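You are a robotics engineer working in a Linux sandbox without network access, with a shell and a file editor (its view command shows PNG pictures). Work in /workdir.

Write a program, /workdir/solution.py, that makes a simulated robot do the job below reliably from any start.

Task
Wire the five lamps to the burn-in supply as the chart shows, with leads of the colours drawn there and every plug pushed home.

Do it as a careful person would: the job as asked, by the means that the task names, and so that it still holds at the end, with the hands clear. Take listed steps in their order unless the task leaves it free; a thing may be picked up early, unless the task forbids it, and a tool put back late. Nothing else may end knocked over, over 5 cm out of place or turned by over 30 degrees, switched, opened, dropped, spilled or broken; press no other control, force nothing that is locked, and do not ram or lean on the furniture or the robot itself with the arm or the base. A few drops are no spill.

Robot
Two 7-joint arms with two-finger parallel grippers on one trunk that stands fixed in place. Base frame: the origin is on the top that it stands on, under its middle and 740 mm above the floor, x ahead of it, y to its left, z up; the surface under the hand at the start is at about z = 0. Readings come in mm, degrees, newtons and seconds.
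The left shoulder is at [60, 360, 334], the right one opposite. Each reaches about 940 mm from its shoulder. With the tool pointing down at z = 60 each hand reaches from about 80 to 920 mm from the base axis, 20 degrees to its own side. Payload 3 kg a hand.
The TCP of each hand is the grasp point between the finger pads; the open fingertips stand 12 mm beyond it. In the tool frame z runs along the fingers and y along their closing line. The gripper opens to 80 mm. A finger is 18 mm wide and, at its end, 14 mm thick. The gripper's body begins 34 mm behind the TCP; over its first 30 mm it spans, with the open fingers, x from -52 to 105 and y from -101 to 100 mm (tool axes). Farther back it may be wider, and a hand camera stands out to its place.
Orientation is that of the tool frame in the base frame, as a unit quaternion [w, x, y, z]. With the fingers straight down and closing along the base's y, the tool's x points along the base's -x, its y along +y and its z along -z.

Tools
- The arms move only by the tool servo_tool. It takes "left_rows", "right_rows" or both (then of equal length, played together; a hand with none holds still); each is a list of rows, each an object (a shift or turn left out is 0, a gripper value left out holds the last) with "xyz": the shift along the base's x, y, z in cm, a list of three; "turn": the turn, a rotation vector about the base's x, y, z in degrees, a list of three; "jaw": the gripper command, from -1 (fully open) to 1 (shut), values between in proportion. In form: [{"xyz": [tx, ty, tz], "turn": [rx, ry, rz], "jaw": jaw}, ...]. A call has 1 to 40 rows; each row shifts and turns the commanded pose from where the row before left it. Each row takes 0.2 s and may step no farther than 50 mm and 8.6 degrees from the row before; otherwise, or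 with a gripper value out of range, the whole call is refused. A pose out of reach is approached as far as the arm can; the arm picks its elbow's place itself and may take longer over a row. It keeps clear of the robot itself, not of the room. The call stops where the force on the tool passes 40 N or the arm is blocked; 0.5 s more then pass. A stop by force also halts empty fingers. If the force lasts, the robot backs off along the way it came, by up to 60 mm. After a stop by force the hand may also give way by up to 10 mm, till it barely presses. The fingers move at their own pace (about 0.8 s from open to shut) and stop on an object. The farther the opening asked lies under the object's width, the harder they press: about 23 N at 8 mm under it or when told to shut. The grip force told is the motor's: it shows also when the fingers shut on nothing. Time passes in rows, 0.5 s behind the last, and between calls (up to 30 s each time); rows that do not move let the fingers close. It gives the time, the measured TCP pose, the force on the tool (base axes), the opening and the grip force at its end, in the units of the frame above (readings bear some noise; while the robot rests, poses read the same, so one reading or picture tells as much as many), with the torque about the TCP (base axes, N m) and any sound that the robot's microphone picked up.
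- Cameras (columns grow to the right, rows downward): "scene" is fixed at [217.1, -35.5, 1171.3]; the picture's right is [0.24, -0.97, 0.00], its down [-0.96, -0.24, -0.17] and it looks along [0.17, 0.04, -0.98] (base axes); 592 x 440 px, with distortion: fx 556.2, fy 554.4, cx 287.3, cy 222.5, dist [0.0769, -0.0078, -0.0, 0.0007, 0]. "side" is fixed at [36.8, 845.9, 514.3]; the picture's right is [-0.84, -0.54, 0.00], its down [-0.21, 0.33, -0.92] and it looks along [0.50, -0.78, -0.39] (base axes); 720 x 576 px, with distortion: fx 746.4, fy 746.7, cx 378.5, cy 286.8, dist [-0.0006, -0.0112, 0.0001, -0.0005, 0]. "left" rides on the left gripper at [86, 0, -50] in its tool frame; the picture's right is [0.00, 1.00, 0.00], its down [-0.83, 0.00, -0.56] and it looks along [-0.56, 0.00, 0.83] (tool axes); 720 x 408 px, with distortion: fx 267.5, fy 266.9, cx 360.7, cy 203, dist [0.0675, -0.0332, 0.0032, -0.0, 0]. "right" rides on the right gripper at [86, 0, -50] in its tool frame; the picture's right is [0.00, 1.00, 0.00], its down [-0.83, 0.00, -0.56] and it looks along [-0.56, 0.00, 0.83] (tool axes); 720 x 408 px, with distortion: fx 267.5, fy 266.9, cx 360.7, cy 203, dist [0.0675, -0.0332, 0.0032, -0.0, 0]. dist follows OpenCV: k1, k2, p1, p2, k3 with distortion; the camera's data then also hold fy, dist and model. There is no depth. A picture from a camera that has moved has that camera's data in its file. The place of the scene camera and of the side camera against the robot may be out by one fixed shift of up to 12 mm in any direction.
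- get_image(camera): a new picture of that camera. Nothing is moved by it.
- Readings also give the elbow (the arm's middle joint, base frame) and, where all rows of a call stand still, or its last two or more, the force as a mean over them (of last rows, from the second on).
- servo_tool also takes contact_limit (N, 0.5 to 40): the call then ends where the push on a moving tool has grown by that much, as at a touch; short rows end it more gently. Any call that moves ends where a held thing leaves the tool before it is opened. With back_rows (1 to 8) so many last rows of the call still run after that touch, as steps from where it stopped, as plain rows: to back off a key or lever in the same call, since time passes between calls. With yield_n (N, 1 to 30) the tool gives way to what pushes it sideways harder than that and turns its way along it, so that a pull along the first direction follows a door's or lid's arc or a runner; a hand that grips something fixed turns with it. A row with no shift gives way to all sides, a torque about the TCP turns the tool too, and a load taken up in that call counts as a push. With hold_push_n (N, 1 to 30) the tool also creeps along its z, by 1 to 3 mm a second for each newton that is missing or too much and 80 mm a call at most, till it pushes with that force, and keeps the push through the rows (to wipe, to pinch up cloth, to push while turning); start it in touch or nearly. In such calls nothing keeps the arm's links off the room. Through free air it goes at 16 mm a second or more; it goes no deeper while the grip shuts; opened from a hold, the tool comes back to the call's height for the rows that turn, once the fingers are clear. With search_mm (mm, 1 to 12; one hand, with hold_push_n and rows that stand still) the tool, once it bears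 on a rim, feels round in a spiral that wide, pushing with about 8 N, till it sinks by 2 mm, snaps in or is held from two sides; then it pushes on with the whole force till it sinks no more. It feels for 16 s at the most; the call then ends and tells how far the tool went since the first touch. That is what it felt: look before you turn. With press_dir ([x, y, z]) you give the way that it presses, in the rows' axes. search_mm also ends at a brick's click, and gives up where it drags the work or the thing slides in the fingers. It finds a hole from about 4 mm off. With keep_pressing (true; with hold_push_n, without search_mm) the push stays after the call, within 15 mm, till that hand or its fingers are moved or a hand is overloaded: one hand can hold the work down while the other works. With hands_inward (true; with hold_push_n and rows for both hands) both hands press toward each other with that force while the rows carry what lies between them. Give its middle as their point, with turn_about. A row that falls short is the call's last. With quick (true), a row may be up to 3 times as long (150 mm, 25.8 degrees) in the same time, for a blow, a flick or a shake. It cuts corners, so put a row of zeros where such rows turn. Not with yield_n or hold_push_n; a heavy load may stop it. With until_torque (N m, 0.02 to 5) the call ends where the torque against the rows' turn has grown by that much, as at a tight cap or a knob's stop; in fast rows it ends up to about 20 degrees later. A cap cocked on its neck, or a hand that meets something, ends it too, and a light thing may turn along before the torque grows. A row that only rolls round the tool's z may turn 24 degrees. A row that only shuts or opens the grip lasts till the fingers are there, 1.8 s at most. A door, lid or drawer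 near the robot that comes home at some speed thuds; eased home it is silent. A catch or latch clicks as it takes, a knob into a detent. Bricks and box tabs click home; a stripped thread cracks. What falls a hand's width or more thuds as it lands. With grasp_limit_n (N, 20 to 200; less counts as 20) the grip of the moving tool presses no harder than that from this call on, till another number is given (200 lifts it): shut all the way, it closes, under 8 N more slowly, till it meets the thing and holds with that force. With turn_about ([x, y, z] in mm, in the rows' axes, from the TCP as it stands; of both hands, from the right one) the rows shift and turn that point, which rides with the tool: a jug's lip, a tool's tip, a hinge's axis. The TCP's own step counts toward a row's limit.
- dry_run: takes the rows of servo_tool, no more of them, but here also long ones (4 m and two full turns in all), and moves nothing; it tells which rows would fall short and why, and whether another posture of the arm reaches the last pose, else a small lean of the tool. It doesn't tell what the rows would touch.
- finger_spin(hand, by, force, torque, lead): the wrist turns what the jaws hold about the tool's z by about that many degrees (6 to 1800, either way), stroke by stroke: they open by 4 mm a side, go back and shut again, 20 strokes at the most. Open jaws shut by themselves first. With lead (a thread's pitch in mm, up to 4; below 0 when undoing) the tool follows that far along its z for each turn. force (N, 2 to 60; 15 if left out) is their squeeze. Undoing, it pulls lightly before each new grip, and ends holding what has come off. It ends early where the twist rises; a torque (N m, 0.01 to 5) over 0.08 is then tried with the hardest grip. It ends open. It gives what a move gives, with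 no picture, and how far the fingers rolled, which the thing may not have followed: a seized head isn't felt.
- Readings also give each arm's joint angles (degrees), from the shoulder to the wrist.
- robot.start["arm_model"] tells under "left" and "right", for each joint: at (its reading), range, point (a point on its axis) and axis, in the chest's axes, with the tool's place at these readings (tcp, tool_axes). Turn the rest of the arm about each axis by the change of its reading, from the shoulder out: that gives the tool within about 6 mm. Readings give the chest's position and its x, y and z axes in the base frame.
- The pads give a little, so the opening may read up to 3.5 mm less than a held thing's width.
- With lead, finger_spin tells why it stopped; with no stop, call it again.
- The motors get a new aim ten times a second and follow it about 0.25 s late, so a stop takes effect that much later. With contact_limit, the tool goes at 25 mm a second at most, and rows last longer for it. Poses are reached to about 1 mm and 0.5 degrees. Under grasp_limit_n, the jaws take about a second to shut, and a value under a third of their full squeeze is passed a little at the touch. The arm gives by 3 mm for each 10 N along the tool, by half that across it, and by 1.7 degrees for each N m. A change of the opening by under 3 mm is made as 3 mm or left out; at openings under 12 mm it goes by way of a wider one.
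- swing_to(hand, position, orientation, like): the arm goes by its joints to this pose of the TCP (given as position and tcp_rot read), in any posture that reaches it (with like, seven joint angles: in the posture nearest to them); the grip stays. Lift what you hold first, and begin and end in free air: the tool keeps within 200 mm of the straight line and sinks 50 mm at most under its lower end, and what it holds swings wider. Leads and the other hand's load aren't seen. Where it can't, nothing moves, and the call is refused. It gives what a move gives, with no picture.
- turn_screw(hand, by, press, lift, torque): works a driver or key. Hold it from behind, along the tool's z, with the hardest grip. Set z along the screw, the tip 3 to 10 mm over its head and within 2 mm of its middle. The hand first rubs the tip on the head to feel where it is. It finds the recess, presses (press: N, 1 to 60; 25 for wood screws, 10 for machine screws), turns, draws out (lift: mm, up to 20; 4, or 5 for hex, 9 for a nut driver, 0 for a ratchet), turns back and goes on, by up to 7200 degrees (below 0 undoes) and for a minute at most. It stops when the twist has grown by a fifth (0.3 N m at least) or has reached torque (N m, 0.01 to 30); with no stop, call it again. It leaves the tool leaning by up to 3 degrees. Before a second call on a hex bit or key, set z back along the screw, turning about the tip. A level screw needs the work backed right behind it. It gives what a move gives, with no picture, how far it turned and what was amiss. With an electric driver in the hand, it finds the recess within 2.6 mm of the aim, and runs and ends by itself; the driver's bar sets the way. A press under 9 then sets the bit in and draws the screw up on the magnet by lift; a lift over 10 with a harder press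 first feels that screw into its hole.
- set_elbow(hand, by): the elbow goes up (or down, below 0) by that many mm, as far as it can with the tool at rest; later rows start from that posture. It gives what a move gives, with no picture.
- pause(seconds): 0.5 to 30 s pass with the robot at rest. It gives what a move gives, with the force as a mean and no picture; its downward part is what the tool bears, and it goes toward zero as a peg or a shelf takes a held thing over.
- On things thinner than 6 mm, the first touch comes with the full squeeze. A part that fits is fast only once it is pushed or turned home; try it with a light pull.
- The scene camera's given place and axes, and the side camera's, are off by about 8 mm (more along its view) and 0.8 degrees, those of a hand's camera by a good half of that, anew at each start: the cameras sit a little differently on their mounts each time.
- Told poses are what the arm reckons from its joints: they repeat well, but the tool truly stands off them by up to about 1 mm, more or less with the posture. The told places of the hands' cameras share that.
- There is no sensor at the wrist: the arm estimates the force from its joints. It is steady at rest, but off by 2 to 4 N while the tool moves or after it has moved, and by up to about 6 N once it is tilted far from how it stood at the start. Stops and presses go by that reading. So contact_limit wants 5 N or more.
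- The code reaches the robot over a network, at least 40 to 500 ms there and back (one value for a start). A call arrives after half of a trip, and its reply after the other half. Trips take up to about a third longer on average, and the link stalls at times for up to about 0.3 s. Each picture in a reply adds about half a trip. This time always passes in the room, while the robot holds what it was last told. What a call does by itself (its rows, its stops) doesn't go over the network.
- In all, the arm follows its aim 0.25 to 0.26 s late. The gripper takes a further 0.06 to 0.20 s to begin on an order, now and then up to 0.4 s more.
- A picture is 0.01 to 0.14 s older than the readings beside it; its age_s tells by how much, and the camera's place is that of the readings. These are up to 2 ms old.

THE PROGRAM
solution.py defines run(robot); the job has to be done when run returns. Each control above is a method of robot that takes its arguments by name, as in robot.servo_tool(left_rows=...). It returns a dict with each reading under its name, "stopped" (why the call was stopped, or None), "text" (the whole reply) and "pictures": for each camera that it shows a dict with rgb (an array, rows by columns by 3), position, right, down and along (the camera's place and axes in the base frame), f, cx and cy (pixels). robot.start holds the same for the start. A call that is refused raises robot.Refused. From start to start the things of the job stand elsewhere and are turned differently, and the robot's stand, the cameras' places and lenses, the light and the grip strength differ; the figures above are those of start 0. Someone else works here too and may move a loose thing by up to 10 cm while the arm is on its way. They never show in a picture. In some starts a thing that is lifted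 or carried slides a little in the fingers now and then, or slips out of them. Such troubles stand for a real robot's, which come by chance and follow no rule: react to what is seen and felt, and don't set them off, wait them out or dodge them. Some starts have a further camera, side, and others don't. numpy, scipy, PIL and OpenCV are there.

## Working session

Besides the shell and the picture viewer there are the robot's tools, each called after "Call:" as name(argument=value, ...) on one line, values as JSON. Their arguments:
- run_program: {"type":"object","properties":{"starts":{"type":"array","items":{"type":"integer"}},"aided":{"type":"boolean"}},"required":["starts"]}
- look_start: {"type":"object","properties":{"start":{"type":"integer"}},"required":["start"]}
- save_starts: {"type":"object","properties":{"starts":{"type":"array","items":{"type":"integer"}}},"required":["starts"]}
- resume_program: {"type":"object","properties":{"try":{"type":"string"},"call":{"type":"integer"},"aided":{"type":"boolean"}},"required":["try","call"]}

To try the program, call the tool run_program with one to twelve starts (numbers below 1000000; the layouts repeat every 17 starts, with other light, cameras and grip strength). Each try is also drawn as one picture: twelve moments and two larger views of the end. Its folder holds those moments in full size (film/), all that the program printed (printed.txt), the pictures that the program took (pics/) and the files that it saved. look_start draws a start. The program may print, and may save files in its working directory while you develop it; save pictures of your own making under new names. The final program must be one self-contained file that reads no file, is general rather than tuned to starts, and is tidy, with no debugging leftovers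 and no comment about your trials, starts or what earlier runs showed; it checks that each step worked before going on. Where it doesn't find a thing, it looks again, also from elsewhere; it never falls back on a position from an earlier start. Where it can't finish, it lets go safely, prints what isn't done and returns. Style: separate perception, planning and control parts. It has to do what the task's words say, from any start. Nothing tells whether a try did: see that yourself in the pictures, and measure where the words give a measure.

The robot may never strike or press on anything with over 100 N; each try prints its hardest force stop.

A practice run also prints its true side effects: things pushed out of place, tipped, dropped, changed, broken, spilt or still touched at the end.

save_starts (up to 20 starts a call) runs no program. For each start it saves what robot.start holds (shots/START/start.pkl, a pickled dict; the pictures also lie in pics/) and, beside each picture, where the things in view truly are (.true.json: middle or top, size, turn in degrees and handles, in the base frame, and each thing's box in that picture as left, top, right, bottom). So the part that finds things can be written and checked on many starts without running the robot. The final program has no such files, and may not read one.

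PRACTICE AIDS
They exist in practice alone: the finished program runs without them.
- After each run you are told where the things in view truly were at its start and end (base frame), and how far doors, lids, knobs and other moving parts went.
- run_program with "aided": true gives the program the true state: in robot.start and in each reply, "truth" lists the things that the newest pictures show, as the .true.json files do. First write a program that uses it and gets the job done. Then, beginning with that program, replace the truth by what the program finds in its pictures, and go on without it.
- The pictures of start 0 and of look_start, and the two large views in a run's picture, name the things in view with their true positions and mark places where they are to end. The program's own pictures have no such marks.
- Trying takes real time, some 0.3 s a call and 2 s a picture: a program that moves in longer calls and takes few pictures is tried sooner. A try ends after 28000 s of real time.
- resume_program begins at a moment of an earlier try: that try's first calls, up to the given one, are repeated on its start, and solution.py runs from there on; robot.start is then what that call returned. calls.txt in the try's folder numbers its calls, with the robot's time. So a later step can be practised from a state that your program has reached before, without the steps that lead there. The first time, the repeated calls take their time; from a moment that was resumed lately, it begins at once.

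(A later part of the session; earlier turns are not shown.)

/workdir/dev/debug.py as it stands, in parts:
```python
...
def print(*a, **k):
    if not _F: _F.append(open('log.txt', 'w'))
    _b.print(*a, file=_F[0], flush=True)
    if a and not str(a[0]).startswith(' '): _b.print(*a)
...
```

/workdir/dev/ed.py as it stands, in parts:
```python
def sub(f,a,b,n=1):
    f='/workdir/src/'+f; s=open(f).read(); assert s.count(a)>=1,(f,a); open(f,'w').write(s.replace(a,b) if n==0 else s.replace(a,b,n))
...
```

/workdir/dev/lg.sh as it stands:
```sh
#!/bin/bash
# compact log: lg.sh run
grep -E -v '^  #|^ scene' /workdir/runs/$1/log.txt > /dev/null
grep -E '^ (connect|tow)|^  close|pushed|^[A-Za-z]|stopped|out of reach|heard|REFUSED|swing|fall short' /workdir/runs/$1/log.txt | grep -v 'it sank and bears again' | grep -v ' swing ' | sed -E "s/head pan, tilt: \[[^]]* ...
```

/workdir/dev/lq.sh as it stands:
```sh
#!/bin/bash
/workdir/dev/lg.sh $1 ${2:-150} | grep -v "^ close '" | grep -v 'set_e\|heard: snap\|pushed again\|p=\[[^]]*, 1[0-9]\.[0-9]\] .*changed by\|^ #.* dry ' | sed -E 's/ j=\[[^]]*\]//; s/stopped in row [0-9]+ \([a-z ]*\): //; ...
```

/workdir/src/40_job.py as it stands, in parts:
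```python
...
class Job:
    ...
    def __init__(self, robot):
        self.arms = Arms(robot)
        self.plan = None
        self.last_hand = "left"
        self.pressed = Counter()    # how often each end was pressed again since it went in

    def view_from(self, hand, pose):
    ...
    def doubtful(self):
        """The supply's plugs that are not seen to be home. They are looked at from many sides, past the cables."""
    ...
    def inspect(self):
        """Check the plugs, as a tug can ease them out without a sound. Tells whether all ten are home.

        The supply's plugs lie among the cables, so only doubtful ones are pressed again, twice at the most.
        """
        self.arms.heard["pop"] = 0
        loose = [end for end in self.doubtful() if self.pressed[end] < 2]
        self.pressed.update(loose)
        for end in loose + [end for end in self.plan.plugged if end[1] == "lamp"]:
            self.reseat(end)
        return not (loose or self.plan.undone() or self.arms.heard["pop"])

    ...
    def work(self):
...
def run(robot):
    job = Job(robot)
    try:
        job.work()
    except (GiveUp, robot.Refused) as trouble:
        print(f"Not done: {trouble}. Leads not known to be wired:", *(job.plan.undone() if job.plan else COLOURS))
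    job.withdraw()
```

```bash
cd /workdir; dev/lq.sh 045_start157 150 | grep -v "STOPPED\|REGRIP" | cut -c1-140; grep -n -B22 -A3 "FAILED push black" runs/045_start157/log.txt | cut -c1-250 | sed 's/ j=\[[^]]*\]//'; cd dev; python3 mm.py 045_start157:3,4,5,6,7,8,9,10,11,12,13,14
```

```text
 tow 'red', 'right', [282.9, 51. , 13. ], yaw=16.4), cost=1.4, yaw=16.4, ahead=49.0)
 connect 'red', 'left', [ 214.4, -133.5, 14.5], yaw=-104.7), cost=0.9, yaw=-104.7) supply [ 218.5 -182.5 7. ]
 pushed red left [-3.5 -0.3 -0.3] 1
 connect 'blue', 'left', [527.2, 274.8, 14.5], yaw=6.9), cost=0.4, yaw=6.9) supply [429.5 343.6 7. ]
 pushed blue left [-3.8 -0.3 -0.3] 1
 connect 'blue', 'left', [403.7, 324.2, 14.5], yaw=64.5), cost=0.3, yaw=64.5) lamp None
 pushed blue left [-3. -0.1 -0.6] 1
 connect 'red', 'left', [ 233.7, -164. , 14.5], yaw=-54.1), cost=0.4, yaw=-54.1) lamp None
 pushed red left [-3.8 -0.1 -1.3] 1
 connect 'black', 'left', [506.8, 453.5, 14.5], yaw=-32.7), cost=0.3, yaw=-32.7) supply [197.6 193.5 7. ]
 pushed black left [-16.5 -0. -0.7] 0
FAILED push black
 #199 servo l t=757 p=[200.1, -151.0, 20.4] w=12.6 the force on the tool changed by as m
 connect 'black', 'left', [ 196.2, -149.9, 14.5], yaw=-91.6), cost=0.4, yaw=-91.6) supply [ 101.1 -114.6 7. ]
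 pushed black left [-3.3 -0.5 -0.9] 1
 connect 'orange', 'right', [ 421.1, -441.2, 14.5], yaw=-17.0), cost=0.9, yaw=-17.0) supply [ 428.7 -508.3 7. ]
 pushed orange right [-3.2 -0.7 -0.2] 1
 connect 'orange', 'right', [ 425.7, -480.8, 14.5], yaw=-63.9), cost=0.5, yaw=-63.9) lamp None
 pushed orange right [-3.3 -0.2 -0.6] 1
 tow 'green', 'right', [ 450.1, -359.2, 13. ], yaw=55.4), cost=1.5, yaw=55.4, ahead=55.0)
 connect 'green', 'right', [ 569.7, -381.9, 14.5], yaw=-14.6), cost=0.4, yaw=-14.6) supply [196.3 201.5 7. ]
 pushed green right [-3.3 -0.7 -0.5] 1
 connect 'green', 'right', [189. , 142. , 14.5], yaw=107.9), cost=0.6, yaw=107.9) lamp None
 pushed green right [-2.3 -0.4 -1.3] 1
 tow 'black', 'right', [241. , -43.7, 13. ], yaw=32.6), cost=1.5, yaw=32.6, ahead=55.0)
 #383 servo r t=1449 p=[239.0, -43.5, 12.5] w=28.6 the force on the tool changed b
 #387 servo r t=1473 p=[420.3, -358.2, 109.9] w=2.7 heard: pop the force on the tool 
FAILED lay black
PUTBACK black the force on the tool changed by as much as was asked; the commanded pose now lies on the row's line, as
inspect 1
 #412 servo l t=1554 p=[358.6, 79.9, 113.7] w=28.2 heard: pop
inspect 1
 tow 'red', 'left', [273.9, -26.9, 14.7], yaw=-33.8, pitch=-15.0), cost=2.8, yaw=326.1, ahead=91.0)
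MISSED red
 tow 'red', 'left', [286.8, -36.6, 14.9], yaw=-214.6, pitch=18.0), cost=2.9, yaw=505.3, ahead=-73.0)
 #521 servo l t=1824 p=[286.1, -39.8, 14.5] w=28.2 the force on the tool changed b
 connect 'red', 'left', [452.7, 208.4, 14.5], yaw=-65.4), opening=32.0, cost=1.3, yaw=-53.4) lamp None
 pushed red left [-3.3 -0.3 -0.8] 1
 connect 'black', 'left', [ 212.7, -107.4, 14.5], yaw=-82.6), cost=0.8, yaw=-82.6) supply [123.6 -13.2 7. ]
 pushed black left [-4.2 -0.5 0.4] 1
 tow 'black', 'left', [180.1, -24.5, 13. ], yaw=-227.3), cost=1.5, yaw=132.6, ahead=55.0)
 connect 'black', 'right', [174.3, 90.2, 14.5], yaw=213.9), cost=0.3, yaw=-146.0) lamp None
 pushed black right [-4.3 -0.1 -0.9] 1
inspect 0
 #688 swing_to REFUSED it found no way there; nothing moved
done in 19 clock 2350
real time 1513 cpu 68
203-  #174 servo l t=589 p=[506.3, 453.9, 15.2] F=[1.1, 2.6, 2.9] w=27.9
204-  #175 servo l t=591 p=[506.3, 453.9, 15.1] F=[1.2, 2.2, 3.0] w=13.3
205-  #176 servo l t=634 p=[250.6, 194.2, 360.5] F=[-0.1, 0.5, 4.0] w=12.9
206-  #177 set_e l t=636 p=[250.9, 194.2, 360.3] F=[0.2, 0.4, 2.7] w=12.9 left hand out of reach, approached as far as the arm can: row 1
207-  #178 servo l t=654 p=[334.5, -113.9, 107.3] F=[0.8, 1.5, 3.3] w=12.9
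208-  #179 servo l t=657 p=[334.6, -114.5, 48.1] F=[0.3, 1.4, 3.4] w=12.9
209-  #180 servo l t=660 p=[346.0, -114.5, 47.7] F=[-0.9, 1.6, 2.0] w=12.9
210-  #181 servo l t=667 p=[356.5, -115.7, 48.6] F=[-3.4, 1.8, 0.4] w=12.9 the left tool went since the first touch: [2.4, -0.7, 0.2] stopped in row 3 (left hand): it sank and bears again, or is held from two sides; t
211-  #182 servo l t=668 p=[356.5, -115.7, 48.3] F=[-22.5, 5.8, 6.1] w=12.9
212-  #183 servo l t=671 p=[355.9, -115.7, 45.1] F=[-22.8, 6.2, 7.4] w=12.9
213-  #184 servo l t=674 p=[355.3, -115.7, 41.9] F=[-21.3, 7.4, 7.7] w=12.9
214-  #185 servo l t=676 p=[355.3, -115.4, 38.9] F=[-19.7, 5.5, 3.9] w=12.9
215-  #186 servo l t=680 p=[357.4, -115.6, 44.3] F=[-22.1, 4.3, -0.5] w=12.9
216-  #187 servo l t=683 p=[359.2, -115.5, 47.2] F=[-21.8, 4.4, 0.1] w=12.9
217-REGRIP
218-  #188 servo l t=685 p=[359.3, -115.4, 47.1] F=[0.5, 1.9, 0.1] w=21.8
219-  #189 servo l t=686 p=[368.6, -114.8, 50.8] F=[-0.4, 2.3, 1.5] w=21.8
220-  #190 servo l t=688 p=[358.0, -115.3, 47.6] F=[0.4, 2.5, 2.0] w=21.8
221-  #191 servo l t=690 p=[358.3, -115.2, 47.0] F=[-0.1, 2.3, 1.6] w=12.9
222-  #192 servo l t=692 p=[359.1, -115.0, 46.9] F=[-21.9, 6.5, 7.0] w=12.9
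223-  #193 servo l t=693 p=[346.6, -114.8, 46.8] F=[0.7, 1.2, 1.8] w=12.9
224-   pushed black left [-16.5  -0.   -0.7] 0
225:FAILED push black
226-  #194 dry every row is in reach
227- landing Pose(xyz=array([ 200. , -150. ,   15.5]), yaw=-90.00000000000001, pitch=0.0)
228-  #195 servo l t=734 p=[214.4, 99.8, 362.9] F=[0.2, 2.8, 2.8] w=12.9
```

View /workdir/v/a.png

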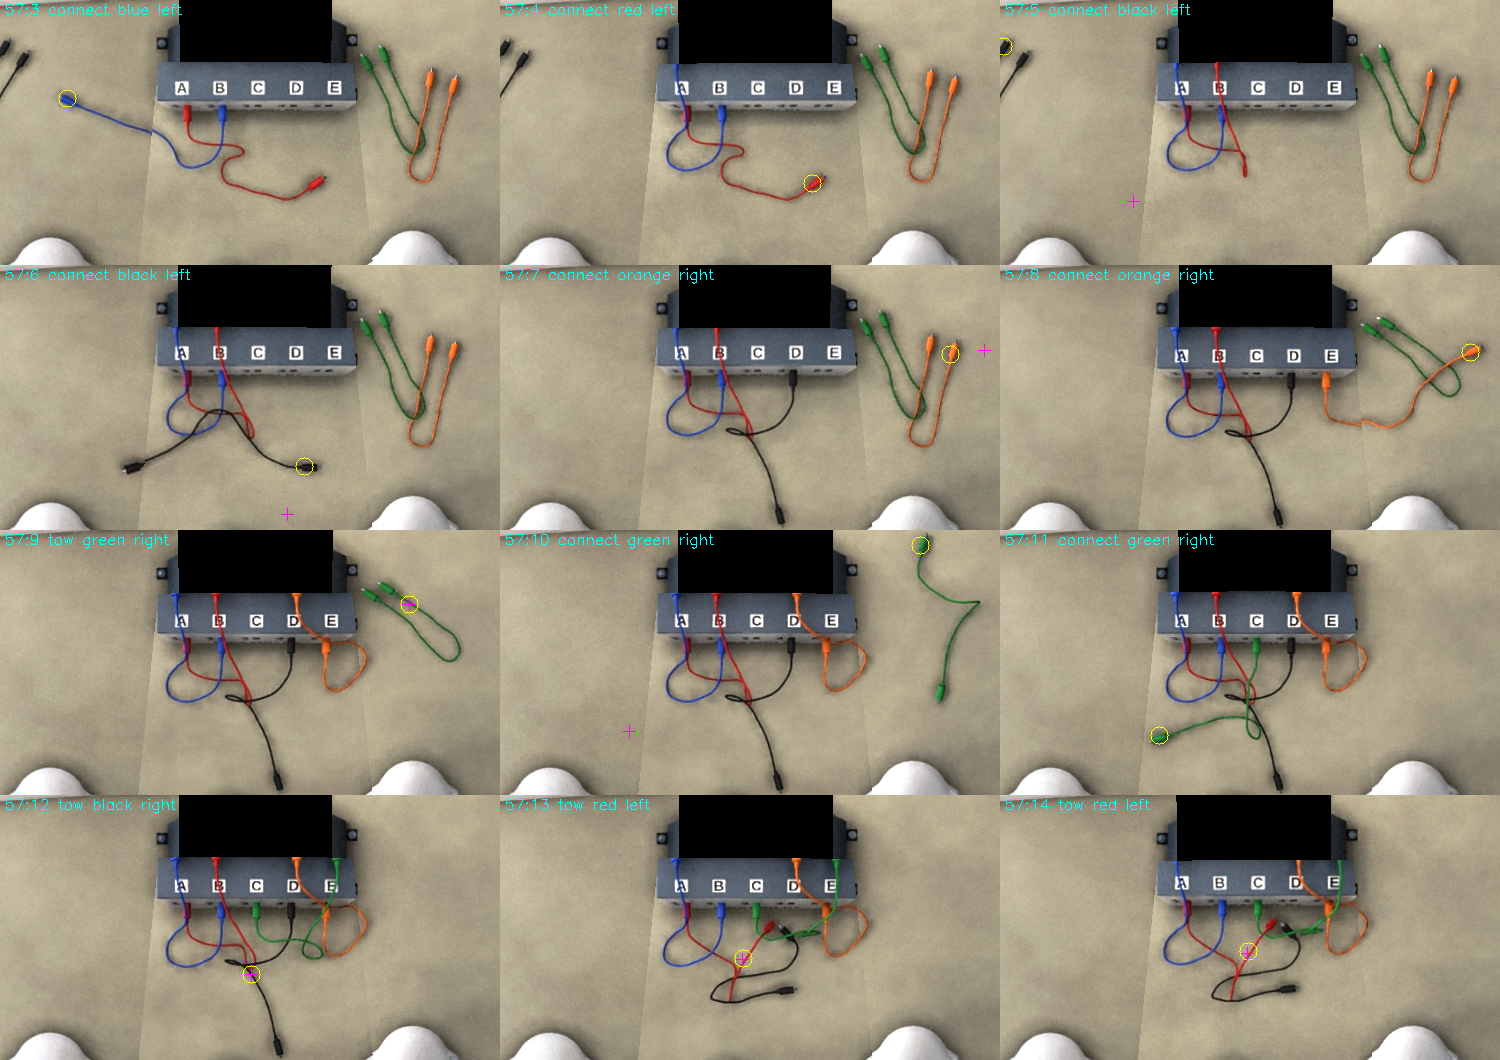

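```bash
cd /workdir/dev; python3 - <<'EOF'
exec(open('/workdir/dev/ed.py').read())
sub('40_job.py','''        loose = [end for end in self.doubtful() if self.pressed[end] < 2]
''','''        self.doubts = self.doubtful()
        loose = [end for end in self.doubts if self.pressed[end] < 2]
''')
sub('40_job.py','''        self.pressed = Counter()    # how often each end was pressed again since it went in
''','''        self.doubts = []            # the ends that were not seen to be home at the last look
        self.pressed = Counter()    # how often each end was pressed again since it went in
''')
sub('40_job.py','''        job.work()
    except''','''        job.work()
        if job.doubts:
            print("Pressed, but not seen to be home in the supply:", *(colour for colour, _ in job.doubts))
    except''')
EOF
cd ..; dev/build.sh dev/debug.py
```

```text
(no output)
```

Call:
run_program(starts=[171,174,178,179,180,181,182,183,184,185,198,202])

```text
start 171: the program ran to its end; ended at 1326 s after 387 calls; force stops 0; side effects: none; picture: runs/048_start171/film.png
truly, at the start (base frame, mm): red lead middle [338.0, 140.0, 3.0]; red plug middle [441.0, 202.0, 7.0], turned -70.0 degrees; red plug middle [457.0, 160.0, 7.0], turned -70.0 degrees; blue lead middle [284.0, 329.0, 3.0]; blue plug middle [402.0, 310.0, 7.0], turned -110.0 degrees; blue plug middle [387.0, 268.0, 7.0], turned -110.0 degrees; green lead middle [449.0, -272.0, 3.0]; green plug middle [572.0, -262.0, 7.0], turned -109.0 degrees; green plug middle [557.0, -304.0, 7.0], turned -109.0 degrees; black lead middle [310.0, 426.0, 3.0]; black plug middle [430.0, 439.0, 7.0], turned -94.0 degrees; black plug middle [427.0, 395.0, 7.0], turned -94.0 degrees; orange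 lead middle [311.0, -394.0, 3.0]; orange plug middle [431.0, -396.0, 7.0], turned -101.0 degrees; orange plug middle [423.0, -439.0, 7.0], turned -101.0 degrees; wiring chart middle [670.0, 254.0, 133.0], turned -79.0 degrees
truly, at the end (base frame, mm): red lead middle [333.0, 16.0, 36.0]; red plug middle [365.0, 80.0, 41.0], turned 90.0 degrees; red plug middle [446.0, 15.0, 98.0], turned 92.0 degrees; blue lead middle [313.0, 80.0, 36.0]; blue plug middle [446.0, 80.0, 98.0], turned 92.0 degrees; blue plug middle [366.0, 15.0, 40.0], turned -90.0 degrees; green lead middle [310.0, -145.0, 43.0]; green plug middle [446.0, -180.0, 98.0], turned 90.0 degrees; green plug middle [366.0, -50.0, 40.0], turned -90.0 degrees; black lead middle [316.0, -42.0, 37.0]; black plug middle [366.0, -115.0, 40.0], turned -90.0 degrees; black plug middle [446.0, -50.0, 98.0], turned 90.0 degrees; orange lead middle [343.0, -197.0, 38.0]; orange plug middle [366.0, -180.0, 40.0], turned -90.0 degrees; orange plug middle [446.0, -115.0, 98.0], turned 90.0 degrees
inspect 0
gaps red:0.3 blue:0.0 black:-0.3 orange:-0.2 green:-0.2
done in 11 clock 1317
real time 691 cpu 26

start 174: the program ran to its end; ended at 1337 s after 418 calls; force stops 0; side effects: none; picture: runs/048_start174/film.png
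truly, at the start (base frame, mm): red lead middle [217.0, 60.0, 3.0]; red plug middle [327.0, 107.0, 7.0], turned -77.0 degrees; red plug middle [337.0, 64.0, 7.0], turned -77.0 degrees; blue lead middle [410.0, 280.0, 3.0]; blue plug middle [524.0, 318.0, 7.0], turned -82.0 degrees; blue plug middle [530.0, 274.0, 7.0], turned -82.0 degrees; green lead middle [373.0, -334.0, 4.0]; green plug middle [472.0, -268.0, 7.0], turned -60.0 degrees; green plug middle [489.0, -303.0, 7.0], turned -68.0 degrees; black lead middle [398.0, 497.0, 3.0]; black plug middle [510.0, 452.0, 7.0], turned -123.0 degrees; black plug middle [486.0, 415.0, 7.0], turned -123.0 degrees; orange lead middle [318.0, -392.0, 4.0]; orange plug middle [440.0, -396.0, 7.0], turned -99.0 degrees; orange plug middle [427.0, -443.0, 7.0], turned -105.0 degrees; wiring chart middle [701.0, 306.0, 133.0], turned -86.0 degrees
truly, at the end (base frame, mm): red lead middle [319.0, 0.0, 42.0]; red plug middle [366.0, 80.0, 40.0], turned -158.0 degrees; red plug middle [446.0, 15.0, 98.0], turned -90.0 degrees; blue lead middle [329.0, 78.0, 41.0]; blue plug middle [446.0, 80.0, 98.0], turned 90.0 degrees; blue plug middle [366.0, 15.0, 40.0], turned -90.0 degrees; green lead middle [344.0, -70.0, 54.0]; green plug middle [446.0, -180.0, 98.0], turned -90.0 degrees; green plug middle [366.0, -50.0, 40.0], turned -90.0 degrees; black lead middle [313.0, -41.0, 41.0]; black plug middle [366.0, -115.0, 40.0], turned -90.0 degrees; black plug middle [446.0, -50.0, 98.0], turned 90.0 degrees; orange lead middle [344.0, -197.0, 37.0]; orange plug middle [446.0, -115.0, 98.0], turned 90.0 degrees; orange plug middle [366.0, -180.0, 40.0], turned -90.0 degrees
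inspect 0
gaps red:-0.2 blue:0.1 black:-0.4 orange:0.0 green:-0.2
done in 12 clock 1333
real time 807 cpu 46

start 178: the program ran to its end; ended at 1393 s after 441 calls; force stops 0; side effects: none; picture: runs/048_start178/film.png
truly, at the start (base frame, mm): red lead middle [228.0, 96.0, 3.0]; red plug middle [306.0, 187.0, 7.0], turned -51.0 degrees; red plug middle [334.0, 153.0, 7.0], turned -51.0 degrees; blue lead middle [297.0, 226.0, 3.0]; blue plug middle [395.0, 296.0, 7.0], turned -65.0 degrees; blue plug middle [413.0, 256.0, 7.0], turned -65.0 degrees; green lead middle [459.0, -267.0, 3.0]; green plug middle [583.0, -268.0, 7.0], turned -122.0 degrees; green plug middle [560.0, -306.0, 7.0], turned -122.0 degrees; black lead middle [263.0, 437.0, 3.0]; black plug middle [380.0, 406.0, 7.0], turned -116.0 degrees; black plug middle [361.0, 366.0, 7.0], turned -116.0 degrees; orange lead middle [323.0, -461.0, 3.0]; orange plug middle [430.0, -407.0, 7.0], turned -74.0 degrees; orange plug middle [443.0, -449.0, 7.0], turned -74.0 degrees; wiring chart middle [689.0, 354.0, 133.0], turned -97.0 degrees
truly, at the end (base frame, mm): red lead middle [312.0, 16.0, 37.0]; red plug middle [446.0, 15.0, 98.0], turned 90.0 degrees; red plug middle [366.0, 80.0, 40.0], turned 90.0 degrees; blue lead middle [326.0, 79.0, 39.0]; blue plug middle [446.0, 80.0, 98.0], turned 90.0 degrees; blue plug middle [366.0, 15.0, 40.0], turned -90.0 degrees; green lead middle [319.0, -142.0, 42.0]; green plug middle [446.0, -180.0, 98.0], turned -90.0 degrees; green plug middle [366.0, -50.0, 40.0], turned -90.0 degrees; black lead middle [316.0, -37.0, 45.0]; black plug middle [366.0, -115.0, 40.0], turned -90.0 degrees; black plug middle [446.0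, -50.0, 98.0], turned 90.0 degrees; orange lead middle [344.0, -197.0, 38.0]; orange plug middle [366.0, -180.0, 40.0], turned -90.0 degrees; orange plug middle [446.0, -115.0, 98.0], turned 90.0 degrees
inspect 0
gaps red:-0.2 blue:-0.3 green:-0.1 black:-0.2 orange:0.1
done in 13 clock 1388
real time 785 cpu 30

start 179: the program ran to its end; ended at 1602 s after 501 calls; force stops 0; side effects: none; picture: runs/048_start179/film.png
truly, at the start (base frame, mm): red lead middle [311.0, 131.0, 3.0]; red plug middle [429.0, 106.0, 7.0], turned -112.0 degrees; red plug middle [412.0, 66.0, 7.0], turned -112.0 degrees; blue lead middle [253.0, 204.0, 3.0]; blue plug middle [369.0, 231.0, 7.0], turned -87.0 degrees; blue plug middle [372.0, 188.0, 7.0], turned -90.0 degrees; green lead middle [429.0, -466.0, 3.0]; green plug middle [525.0, -466.0, 7.0], turned -68.0 degrees; green plug middle [542.0, -506.0, 7.0], turned -68.0 degrees; black lead middle [252.0, 275.0, 3.0]; black plug middle [366.0, 313.0, 7.0], turned -82.0 degrees; black plug middle [372.0, 270.0, 7.0], turned -82.0 degrees; orange lead middle [329.0, -526.0, 3.0]; orange plug middle [444.0, -489.0, 7.0], turned -83.0 degrees; orange plug middle [449.0, -533.0, 7.0], turned -83.0 degrees; wiring chart middle [636.0, 228.0, 133.0], turned -81.0 degrees
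truly, at the end (base frame, mm): red lead middle [284.0, -9.0, 41.0]; red plug middle [316.0, -20.0, 40.0], turned 90.0 degrees; red plug middle [396.0, -85.0, 98.0], turned 90.0 degrees; blue lead middle [261.0, -20.0, 39.0]; blue plug middle [396.0, -20.0, 98.0], turned 99.0 degrees; blue plug middle [316.0, -85.0, 40.0], turned -90.0 degrees; green lead middle [334.0, -162.0, 76.0]; green plug middle [396.0, -280.0, 98.0], turned -90.0 degrees; green plug middle [316.0, -150.0, 40.0], turned -90.0 degrees; black lead middle [280.0, -133.0, 34.0]; black plug middle [314.0, -215.0, 40.0], turned -90.0 degrees; black plug middle [396.0, -150.0, 98.0], turned 90.0 degrees; orange lead middle [266.0, -216.0, 42.0]; orange plug middle [316.0, -280.0, 40.0], turned -91.0 degrees; orange plug middle [396.0, -215.0, 98.0], turned -90.0 degrees
MISSED green
inspect 0
gaps black:0.9 orange:0.0 green:0.1 blue:-0.2 red:-0.6
done in 16 clock 1596
real time 944 cpu 47

start 180: the program ran to its end; ended at 1370 s after 426 calls; force stops 0; side effects: none; picture: runs/048_start180/film.png
truly, at the start (base frame, mm): red lead middle [407.0, 241.0, 3.0]; red plug middle [520.0, 290.0, 7.0], turned -87.0 degrees; red plug middle [522.0, 246.0, 7.0], turned -87.0 degrees; blue lead middle [280.0, 275.0, 4.0]; blue plug middle [387.0, 329.0, 7.0], turned -70.0 degrees; blue plug middle [400.0, 288.0, 7.0], turned -74.0 degrees; green lead middle [463.0, -309.0, 3.0]; green plug middle [582.0, -328.0, 7.0], turned -110.0 degrees; green plug middle [567.0, -370.0, 7.0], turned -110.0 degrees; black lead middle [340.0, 352.0, 3.0]; black plug middle [433.0, 428.0, 7.0], turned -61.0 degrees; black plug middle [455.0, 390.0, 7.0], turned -61.0 degrees; orange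 lead middle [374.0, -275.0, 4.0]; orange plug middle [491.0, -314.0, 7.0], turned -128.0 degrees; orange plug middle [464.0, -348.0, 7.0], turned -128.0 degrees; wiring chart middle [692.0, 317.0, 133.0], turned -96.0 degrees
truly, at the end (base frame, mm): red lead middle [334.0, 84.0, 45.0]; red plug middle [446.0, 15.0, 98.0], turned 90.0 degrees; red plug middle [366.0, 80.0, 40.0], turned -90.0 degrees; blue lead middle [318.0, 84.0, 31.0]; blue plug middle [366.0, 15.0, 40.0], turned -90.0 degrees; blue plug middle [446.0, 80.0, 98.0], turned 90.0 degrees; green lead middle [318.0, -138.0, 52.0]; green plug middle [446.0, -180.0, 98.0], turned 93.0 degrees; green plug middle [366.0, -50.0, 40.0], turned -90.0 degrees; black lead middle [320.0, -40.0, 33.0]; black plug middle [366.0, -115.0, 40.0], turned -90.0 degrees; black plug middle [446.0, -50.0, 98.0], turned 90.0 degrees; orange lead middle [316.0, -132.0, 44.0]; orange plug middle [446.0, -115.0, 98.0], turned 90.0 degrees; orange plug middle [366.0, -180.0, 40.0], turned 91.0 degrees
MISSED orange
inspect 0
gaps black:-0.1 orange:0.2 green:0.2 red:0.3 blue:0.4
done in 13 clock 1366
real time 799 cpu 38

start 181: the program ran to its end; ended at 1859 s after 589 calls; force stops 0; side effects: none; picture: runs/048_start181/film.png
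truly, at the start (base frame, mm): red lead middle [257.0, 167.0, 4.0]; red plug middle [360.0, 226.0, 7.0], turned -74.0 degrees; red plug middle [373.0, 184.0, 7.0], turned -74.0 degrees; blue lead middle [168.0, 155.0, 3.0]; blue plug middle [279.0, 199.0, 7.0], turned -79.0 degrees; blue plug middle [288.0, 156.0, 7.0], turned -79.0 degrees; green lead middle [314.0, -265.0, 4.0]; green plug middle [421.0, -290.0, 7.0], turned -123.0 degrees; green plug middle [420.0, -336.0, 7.0], turned -119.0 degrees; black lead middle [355.0, 253.0, 3.0]; black plug middle [448.0, 278.0, 7.0], turned -53.0 degrees; black plug middle [475.0, 243.0, 7.0], turned -53.0 degrees; orange lead middle [372.0, -308.0, 3.0]; orange plug middle [483.0, -355.0, 7.0], turned -124.0 degrees; orange plug middle [458.0, -391.0, 7.0], turned -123.0 degrees; wiring chart middle [636.0, 306.0, 133.0], turned -86.0 degrees
truly, at the end (base frame, mm): red lead middle [321.0, 78.0, 60.0]; red plug middle [316.0, 80.0, 40.0], turned -90.0 degrees; red plug middle [396.0, 15.0, 98.0], turned -90.0 degrees; blue lead middle [272.0, 12.0, 69.0]; blue plug middle [396.0, 80.0, 98.0], turned -90.0 degrees; blue plug middle [316.0, 15.0, 40.0], turned -90.0 degrees; green lead middle [277.0, -124.0, 55.0]; green plug middle [396.0, -180.0, 98.0], turned 91.0 degrees; green plug middle [316.0, -50.0, 40.0], turned -90.0 degrees; black lead middle [258.0, -95.0, 54.0]; black plug middle [316.0, -115.0, 40.0], turned -90.0 degrees; black plug middle [396.0, -50.0, 98.0], turned -90.0 degrees; orange lead middle [289.0, -192.0, 37.0]; orange plug middle [316.0, -180.0, 40.0], turned -90.0 degrees; orange plug middle [396.0, -115.0, 98.0], turned 90.0 degrees
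MISSED red
MISSED red
inspect 0
gaps blue:0.1 red:0.3 orange:3.4 green:0.1 black:-0.6
inspect 0
gaps blue:-0.0 red:0.2 orange:1.0 green:0.0 black:-0.3
done in 17 clock 1855
real time 1023 cpu 60

start 182: the program ran to its end; ended at 1465 s after 520 calls; force stops 1, the hardest at 40 N; side effects: none; picture: runs/048_start182/film.png
truly, at the start (base frame, mm): red lead middle [253.0, 232.0, 3.0]; red plug middle [365.0, 189.0, 7.0], turned -122.0 degrees; red plug middle [342.0, 151.0, 7.0], turned -122.0 degrees; blue lead middle [357.0, 241.0, 3.0]; blue plug middle [469.0, 232.0, 7.0], turned -91.0 degrees; blue plug middle [468.0, 188.0, 7.0], turned -91.0 degrees; green lead middle [482.0, -445.0, 3.0]; green plug middle [574.0, -367.0, 7.0], turned -60.0 degrees; green plug middle [595.0, -405.0, 7.0], turned -60.0 degrees; black lead middle [363.0, 465.0, 3.0]; black plug middle [470.0, 411.0, 7.0], turned -127.0 degrees; black plug middle [444.0, 376.0, 7.0], turned -127.0 degrees; orange lead middle [296.0, -419.0, 3.0]; orange plug middle [414.0, -391.0, 7.0], turned -87.0 degrees; orange plug middle [416.0, -435.0, 7.0], turned -87.0 degrees; wiring chart middle [679.0, 313.0, 133.0], turned -91.0 degrees
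truly, at the end (base frame, mm): red lead middle [324.0, 5.0, 38.0]; red plug middle [446.0, 15.0, 98.0], turned -90.0 degrees; red plug middle [366.0, 80.0, 40.0], turned -90.0 degrees; blue lead middle [314.0, 86.0, 41.0]; blue plug middle [366.0, 15.0, 40.0], turned -90.0 degrees; blue plug middle [446.0, 80.0, 98.0], turned 90.0 degrees; green lead middle [308.0, -146.0, 35.0]; green plug middle [366.0, -50.0, 40.0], turned -90.0 degrees; green plug middle [445.0, -180.0, 97.0], turned -90.0 degrees; black lead middle [314.0, -42.0, 39.0]; black plug middle [366.0, -115.0, 40.0], turned -90.0 degrees; black plug middle [446.0, -50.0, 98.0], turned 90.0 degrees; orange lead middle [334.0, -188.0, 42.0]; orange plug middle [366.0, -180.0, 40.0], turned -90.0 degrees; orange plug middle [445.0, -115.0, 97.0], turned 83.0 degrees
inspect 0
gaps red:0.0 blue:0.3 black:-0.5 orange:2.8 green:-0.1
inspect 0
gaps red:0.1 blue:0.3 black:-0.3 orange:None green:0.0
inspect 0
gaps red:-0.1 blue:-0.1 black:-0.5 orange:4.0 green:-0.1
done in 11 clock 1459
Pressed, but not seen to be home in the supply: orange
real time 779 cpu 27

start 183: the program ran to its end; ended at 1383 s after 421 calls; force stops 1, the hardest at 40 N; side effects: none; picture: runs/048_start183/film.png
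truly, at the start (base frame, mm): red lead middle [358.0, 307.0, 4.0]; red plug middle [470.0, 280.0, 7.0], turned -114.0 degrees; red plug middle [462.0, 239.0, 7.0], turned -114.0 degrees; blue lead middle [394.0, 365.0, 4.0]; blue plug middle [514.0, 383.0, 7.0], turned -92.0 degrees; blue plug middle [509.0, 340.0, 7.0], turned -94.0 degrees; green lead middle [443.0, -277.0, 3.0]; green plug middle [542.0, -209.0, 7.0], turned -66.0 degrees; green plug middle [559.0, -249.0, 7.0], turned -66.0 degrees; black lead middle [262.0, 425.0, 3.0]; black plug middle [370.0, 479.0, 7.0], turned -74.0 degrees; black plug middle [382.0, 436.0, 7.0], turned -74.0 degrees; orange lead middle [440.0, -384.0, 3.0]; orange plug middle [543.0, -323.0, 7.0], turned -70.0 degrees; orange plug middle [558.0, -364.0, 7.0], turned -70.0 degrees; wiring chart middle [671.0, 449.0, 133.0], turned -96.0 degrees
truly, at the end (base frame, mm): red lead middle [344.0, 140.0, 39.0]; red plug middle [366.0, 130.0, 40.0], turned 90.0 degrees; red plug middle [446.0, 65.0, 98.0], turned 88.0 degrees; blue lead middle [320.0, 138.0, 69.0]; blue plug middle [446.0, 130.0, 98.0], turned 152.0 degrees; blue plug middle [366.0, 65.0, 40.0], turned -90.0 degrees; green lead middle [304.0, -75.0, 93.0]; green plug middle [446.0, -130.0, 98.0], turned 91.0 degrees; green plug middle [366.0, 0.0, 40.0], turned 90.0 degrees; black lead middle [315.0, -24.0, 91.0]; black plug middle [366.0, -65.0, 40.0], turned -90.0 degrees; black plug middle [446.0, 0.0, 98.0], turned -90.0 degrees; orange lead middle [343.0, -146.0, 38.0]; orange plug middle [366.0, -130.0, 40.0], turned -90.0 degrees; orange plug middle [446.0, -65.0, 98.0], turned 90.0 degrees
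MISSED green
inspect 0
gaps black:-0.8 orange:0.1 green:0.2 blue:0.2 red:0.1
done in 13 clock 1378
real time 776 cpu 31

start 184: the program ran to its end; ended at 1793 s after 558 calls; force stops 0; side effects: none; picture: runs/048_start184/film.png
truly, at the start (base frame, mm): red lead middle [335.0, 313.0, 3.0]; red plug middle [445.0, 264.0, 7.0], turned -125.0 degrees; red plug middle [420.0, 228.0, 7.0], turned -125.0 degrees; blue lead middle [408.0, 245.0, 5.0]; blue plug middle [518.0, 285.0, 7.0], turned -78.0 degrees; blue plug middle [527.0, 242.0, 7.0], turned -78.0 degrees; green lead middle [477.0, -282.0, 3.0]; green plug middle [596.0, -264.0, 7.0], turned -92.0 degrees; green plug middle [595.0, -308.0, 7.0], turned -92.0 degrees; black lead middle [283.0, 386.0, 4.0]; black plug middle [371.0, 468.0, 7.0], turned -58.0 degrees; black plug middle [395.0, 429.0, 7.0], turned -57.0 degrees; orange lead middle [322.0, -424.0, 3.0]; orange plug middle [426.0, -362.0, 7.0], turned -70.0 degrees; orange plug middle [441.0, -403.0, 7.0], turned -70.0 degrees; wiring chart middle [671.0, 431.0, 133.0], turned -92.0 degrees
truly, at the end (base frame, mm): red lead middle [318.0, 54.0, 38.0]; red plug middle [446.0, 65.0, 98.0], turned 90.0 degrees; red plug middle [366.0, 130.0, 40.0], turned 90.0 degrees; blue lead middle [314.0, 74.0, 40.0]; blue plug middle [366.0, 65.0, 40.0], turned -90.0 degrees; blue plug middle [446.0, 130.0, 98.0], turned -90.0 degrees; green lead middle [305.0, -89.0, 36.0]; green plug middle [366.0, 0.0, 40.0], turned -90.0 degrees; green plug middle [445.0, -130.0, 97.0], turned -90.0 degrees; black lead middle [338.0, 15.0, 64.0]; black plug middle [366.0, -65.0, 40.0], turned -90.0 degrees; black plug middle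 [446.0, 0.0, 98.0], turned 90.0 degrees; orange lead middle [331.0, -134.0, 40.0]; orange plug middle [366.0, -130.0, 40.0], turned -90.0 degrees; orange plug middle [446.0, -65.0, 97.0], turned 90.0 degrees
FAILED push red
FAILED lay red
inspect 0
gaps blue:0.3 red:-0.2 green:-0.4 black:-1.0 orange:3.0
inspect 0
gaps blue:0.6 red:0.2 green:-0.2 black:-0.6 orange:1.9
inspect 0
gaps blue:0.5 red:0.1 green:-0.2 black:-0.6 orange:None
done in 12 clock 1788
Pressed, but not seen to be home in the supply: orange
real time 943 cpu 33

start 185: the program ran to its end; ended at 1901 s after 601 calls; force stops 0; side effects: none; picture: runs/048_start185/film.png
truly, at the start (base frame, mm): red lead middle [282.0, 126.0, 4.0]; red plug middle [406.0, 101.0, 7.0], turned -113.0 degrees; red plug middle [374.0, 59.0, 7.0], turned -107.0 degrees; blue lead middle [262.0, 157.0, 3.0]; blue plug middle [378.0, 189.0, 7.0], turned -86.0 degrees; blue plug middle [381.0, 144.0, 7.0], turned -87.0 degrees; green lead middle [386.0, -461.0, 4.0]; green plug middle [493.0, -421.0, 7.0], turned -73.0 degrees; green plug middle [506.0, -463.0, 7.0], turned -73.0 degrees; black lead middle [288.0, 360.0, 3.0]; black plug middle [408.0, 356.0, 7.0], turned -103.0 degrees; black plug middle [398.0, 313.0, 7.0], turned -103.0 degrees; orange lead middle [305.0, -431.0, 3.0]; orange plug middle [425.0, -434.0, 7.0], turned -102.0 degrees; orange plug middle [416.0, -477.0, 7.0], turned -102.0 degrees; wiring chart middle [553.0, 274.0, 133.0], turned -93.0 degrees
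truly, at the end (base frame, mm): red lead middle [261.0, -72.0, 77.0]; red plug middle [316.0, -20.0, 40.0], turned -90.0 degrees; red plug middle [396.0, -85.0, 98.0], turned -89.0 degrees; blue lead middle [272.0, -7.0, 44.0]; blue plug middle [316.0, -85.0, 40.0], turned -91.0 degrees; blue plug middle [396.0, -20.0, 98.0], turned -91.0 degrees; green lead middle [265.0, -238.0, 54.0]; green plug middle [396.0, -280.0, 98.0], turned -90.0 degrees; green plug middle [316.0, -150.0, 40.0], turned -90.0 degrees; black lead middle [284.0, -134.0, 37.0]; black plug middle [316.0, -215.0, 40.0], turned -91.0 degrees; black plug middle [396.0, -150.0, 98.0], turned -38.0 degrees; orange lead middle [310.0, -298.0, 60.0]; orange plug middle [396.0, -215.0, 98.0], turned 90.0 degrees; orange plug middle [315.0, -281.0, 40.0], turned 112.0 degrees
MISSED orange
MISSED orange
MISSED orange
MISSED orange
inspect 0
gaps black:-0.7 orange:0.2 green:-0.0 blue:-0.2 red:-0.3
done in 20 clock 1896
real time 1054 cpu 63

start 198: the program ran to its end; ended at 1936 s after 617 calls; force stops 0; side effects: none; picture: runs/048_start198/film.png
truly, at the start (base frame, mm): red lead middle [257.0, 167.0, 4.0]; red plug middle [361.0, 226.0, 7.0], turned -74.0 degrees; red plug middle [373.0, 184.0, 7.0], turned -74.0 degrees; blue lead middle [168.0, 155.0, 3.0]; blue plug middle [279.0, 199.0, 7.0], turned -79.0 degrees; blue plug middle [288.0, 155.0, 7.0], turned -79.0 degrees; green lead middle [314.0, -265.0, 4.0]; green plug middle [421.0, -290.0, 7.0], turned -123.0 degrees; green plug middle [420.0, -336.0, 7.0], turned -119.0 degrees; black lead middle [355.0, 253.0, 3.0]; black plug middle [448.0, 278.0, 7.0], turned -53.0 degrees; black plug middle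 [475.0, 243.0, 7.0], turned -53.0 degrees; orange lead middle [372.0, -308.0, 3.0]; orange plug middle [483.0, -355.0, 7.0], turned -124.0 degrees; orange plug middle [458.0, -391.0, 7.0], turned -123.0 degrees; wiring chart middle [636.0, 306.0, 133.0], turned -86.0 degrees
truly, at the end (base frame, mm): red lead middle [277.0, 14.0, 47.0]; red plug middle [316.0, 80.0, 40.0], turned -90.0 degrees; red plug middle [396.0, 15.0, 98.0], turned 90.0 degrees; blue lead middle [288.0, 6.0, 55.0]; blue plug middle [396.0, 80.0, 98.0], turned -90.0 degrees; blue plug middle [316.0, 15.0, 40.0], turned -90.0 degrees; green lead middle [272.0, -144.0, 69.0]; green plug middle [316.0, -50.0, 40.0], turned -90.0 degrees; green plug middle [396.0, -180.0, 98.0], turned 86.0 degrees; black lead middle [331.0, -135.0, 66.0]; black plug middle [396.0, -50.0, 98.0], turned 90.0 degrees; black plug middle [316.0, -115.0, 40.0], turned -90.0 degrees; orange lead middle [282.0, -186.0, 37.0]; orange plug middle [315.0, -180.0, 39.0], turned -91.0 degrees; orange plug middle [395.0, -115.0, 97.0], turned 90.0 degrees
PUTBACK green None
inspect 0
gaps blue:-0.5 red:-0.4 green:-0.3 orange:3.9 black:-0.2
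inspect 0
gaps blue:-0.4 red:-0.6 green:-0.3 orange:4.1 black:-0.1
inspect 0
gaps blue:-0.2 red:-0.2 green:-0.3 orange:None black:-0.3
done in 14 clock 1930
Pressed, but not seen to be home in the supply: orange
real time 1100 cpu 52

start 202: the program ran to its end; ended at 2358 s after 735 calls; force stops 0; side effects: none; picture: runs/048_start202/film.png
truly, at the start (base frame, mm): red lead middle [282.0, 126.0, 4.0]; red plug middle [406.0, 101.0, 7.0], turned -113.0 degrees; red plug middle [374.0, 59.0, 7.0], turned -107.0 degrees; blue lead middle [262.0, 157.0, 3.0]; blue plug middle [378.0, 189.0, 7.0], turned -85.0 degrees; blue plug middle [381.0, 144.0, 7.0], turned -87.0 degrees; green lead middle [386.0, -461.0, 4.0]; green plug middle [493.0, -421.0, 7.0], turned -73.0 degrees; green plug middle [506.0, -463.0, 7.0], turned -73.0 degrees; black lead middle [288.0, 360.0, 3.0]; black plug middle [408.0, 356.0, 7.0], turned -102.0 degrees; black plug middle [398.0, 313.0, 7.0], turned -103.0 degrees; orange lead middle [305.0, -431.0, 3.0]; orange plug middle [425.0, -434.0, 7.0], turned -102.0 degrees; orange plug middle [416.0, -477.0, 7.0], turned -102.0 degrees; wiring chart middle [553.0, 274.0, 133.0], turned -93.0 degrees
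truly, at the end (base frame, mm): red lead middle [291.0, -19.0, 44.0]; red plug middle [316.0, -20.0, 40.0], turned 90.0 degrees; red plug middle [395.0, -85.0, 97.0], turned -90.0 degrees; blue lead middle [269.0, -9.0, 43.0]; blue plug middle [316.0, -85.0, 40.0], turned -90.0 degrees; blue plug middle [395.0, -20.0, 97.0], turned -7.0 degrees; green lead middle [273.0, -239.0, 49.0]; green plug middle [396.0, -280.0, 98.0], turned 91.0 degrees; green plug middle [316.0, -150.0, 40.0], turned -90.0 degrees; black lead middle [280.0, -132.0, 41.0]; black plug middle [396.0, -150.0, 98.0], turned 90.0 degrees; black plug middle [316.0, -215.0, 40.0], turned -90.0 degrees; orange lead middle [312.0, -242.0, 53.0]; orange plug middle [396.0, -215.0, 98.0], turned 90.0 degrees; orange plug middle [316.0, -280.0, 40.0], turned 90.0 degrees
UNPLUG ('orange', 'supply')
FAILED lay orange
PUTBACK orange stopped in row 23 (right hand): the force on the tool changed by as much as was asked; the commanded pose now lies on the row's line, as far along as the tool got
inspect 1
gaps black:None orange:-0.3
inspect 0
gaps orange:-0.3 black:-0.6 green:-0.0 blue:-0.1 red:2.2
inspect 0
gaps orange:-0.5 black:-0.6 green:-0.4 blue:-0.2 red:3.7
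inspect 0
gaps orange:-0.3 black:-1.1 green:-0.1 blue:-0.1 red:None
done in 17 clock 2353
Pressed, but not seen to be home in the supply: red
real time 1312 cpu 57
```

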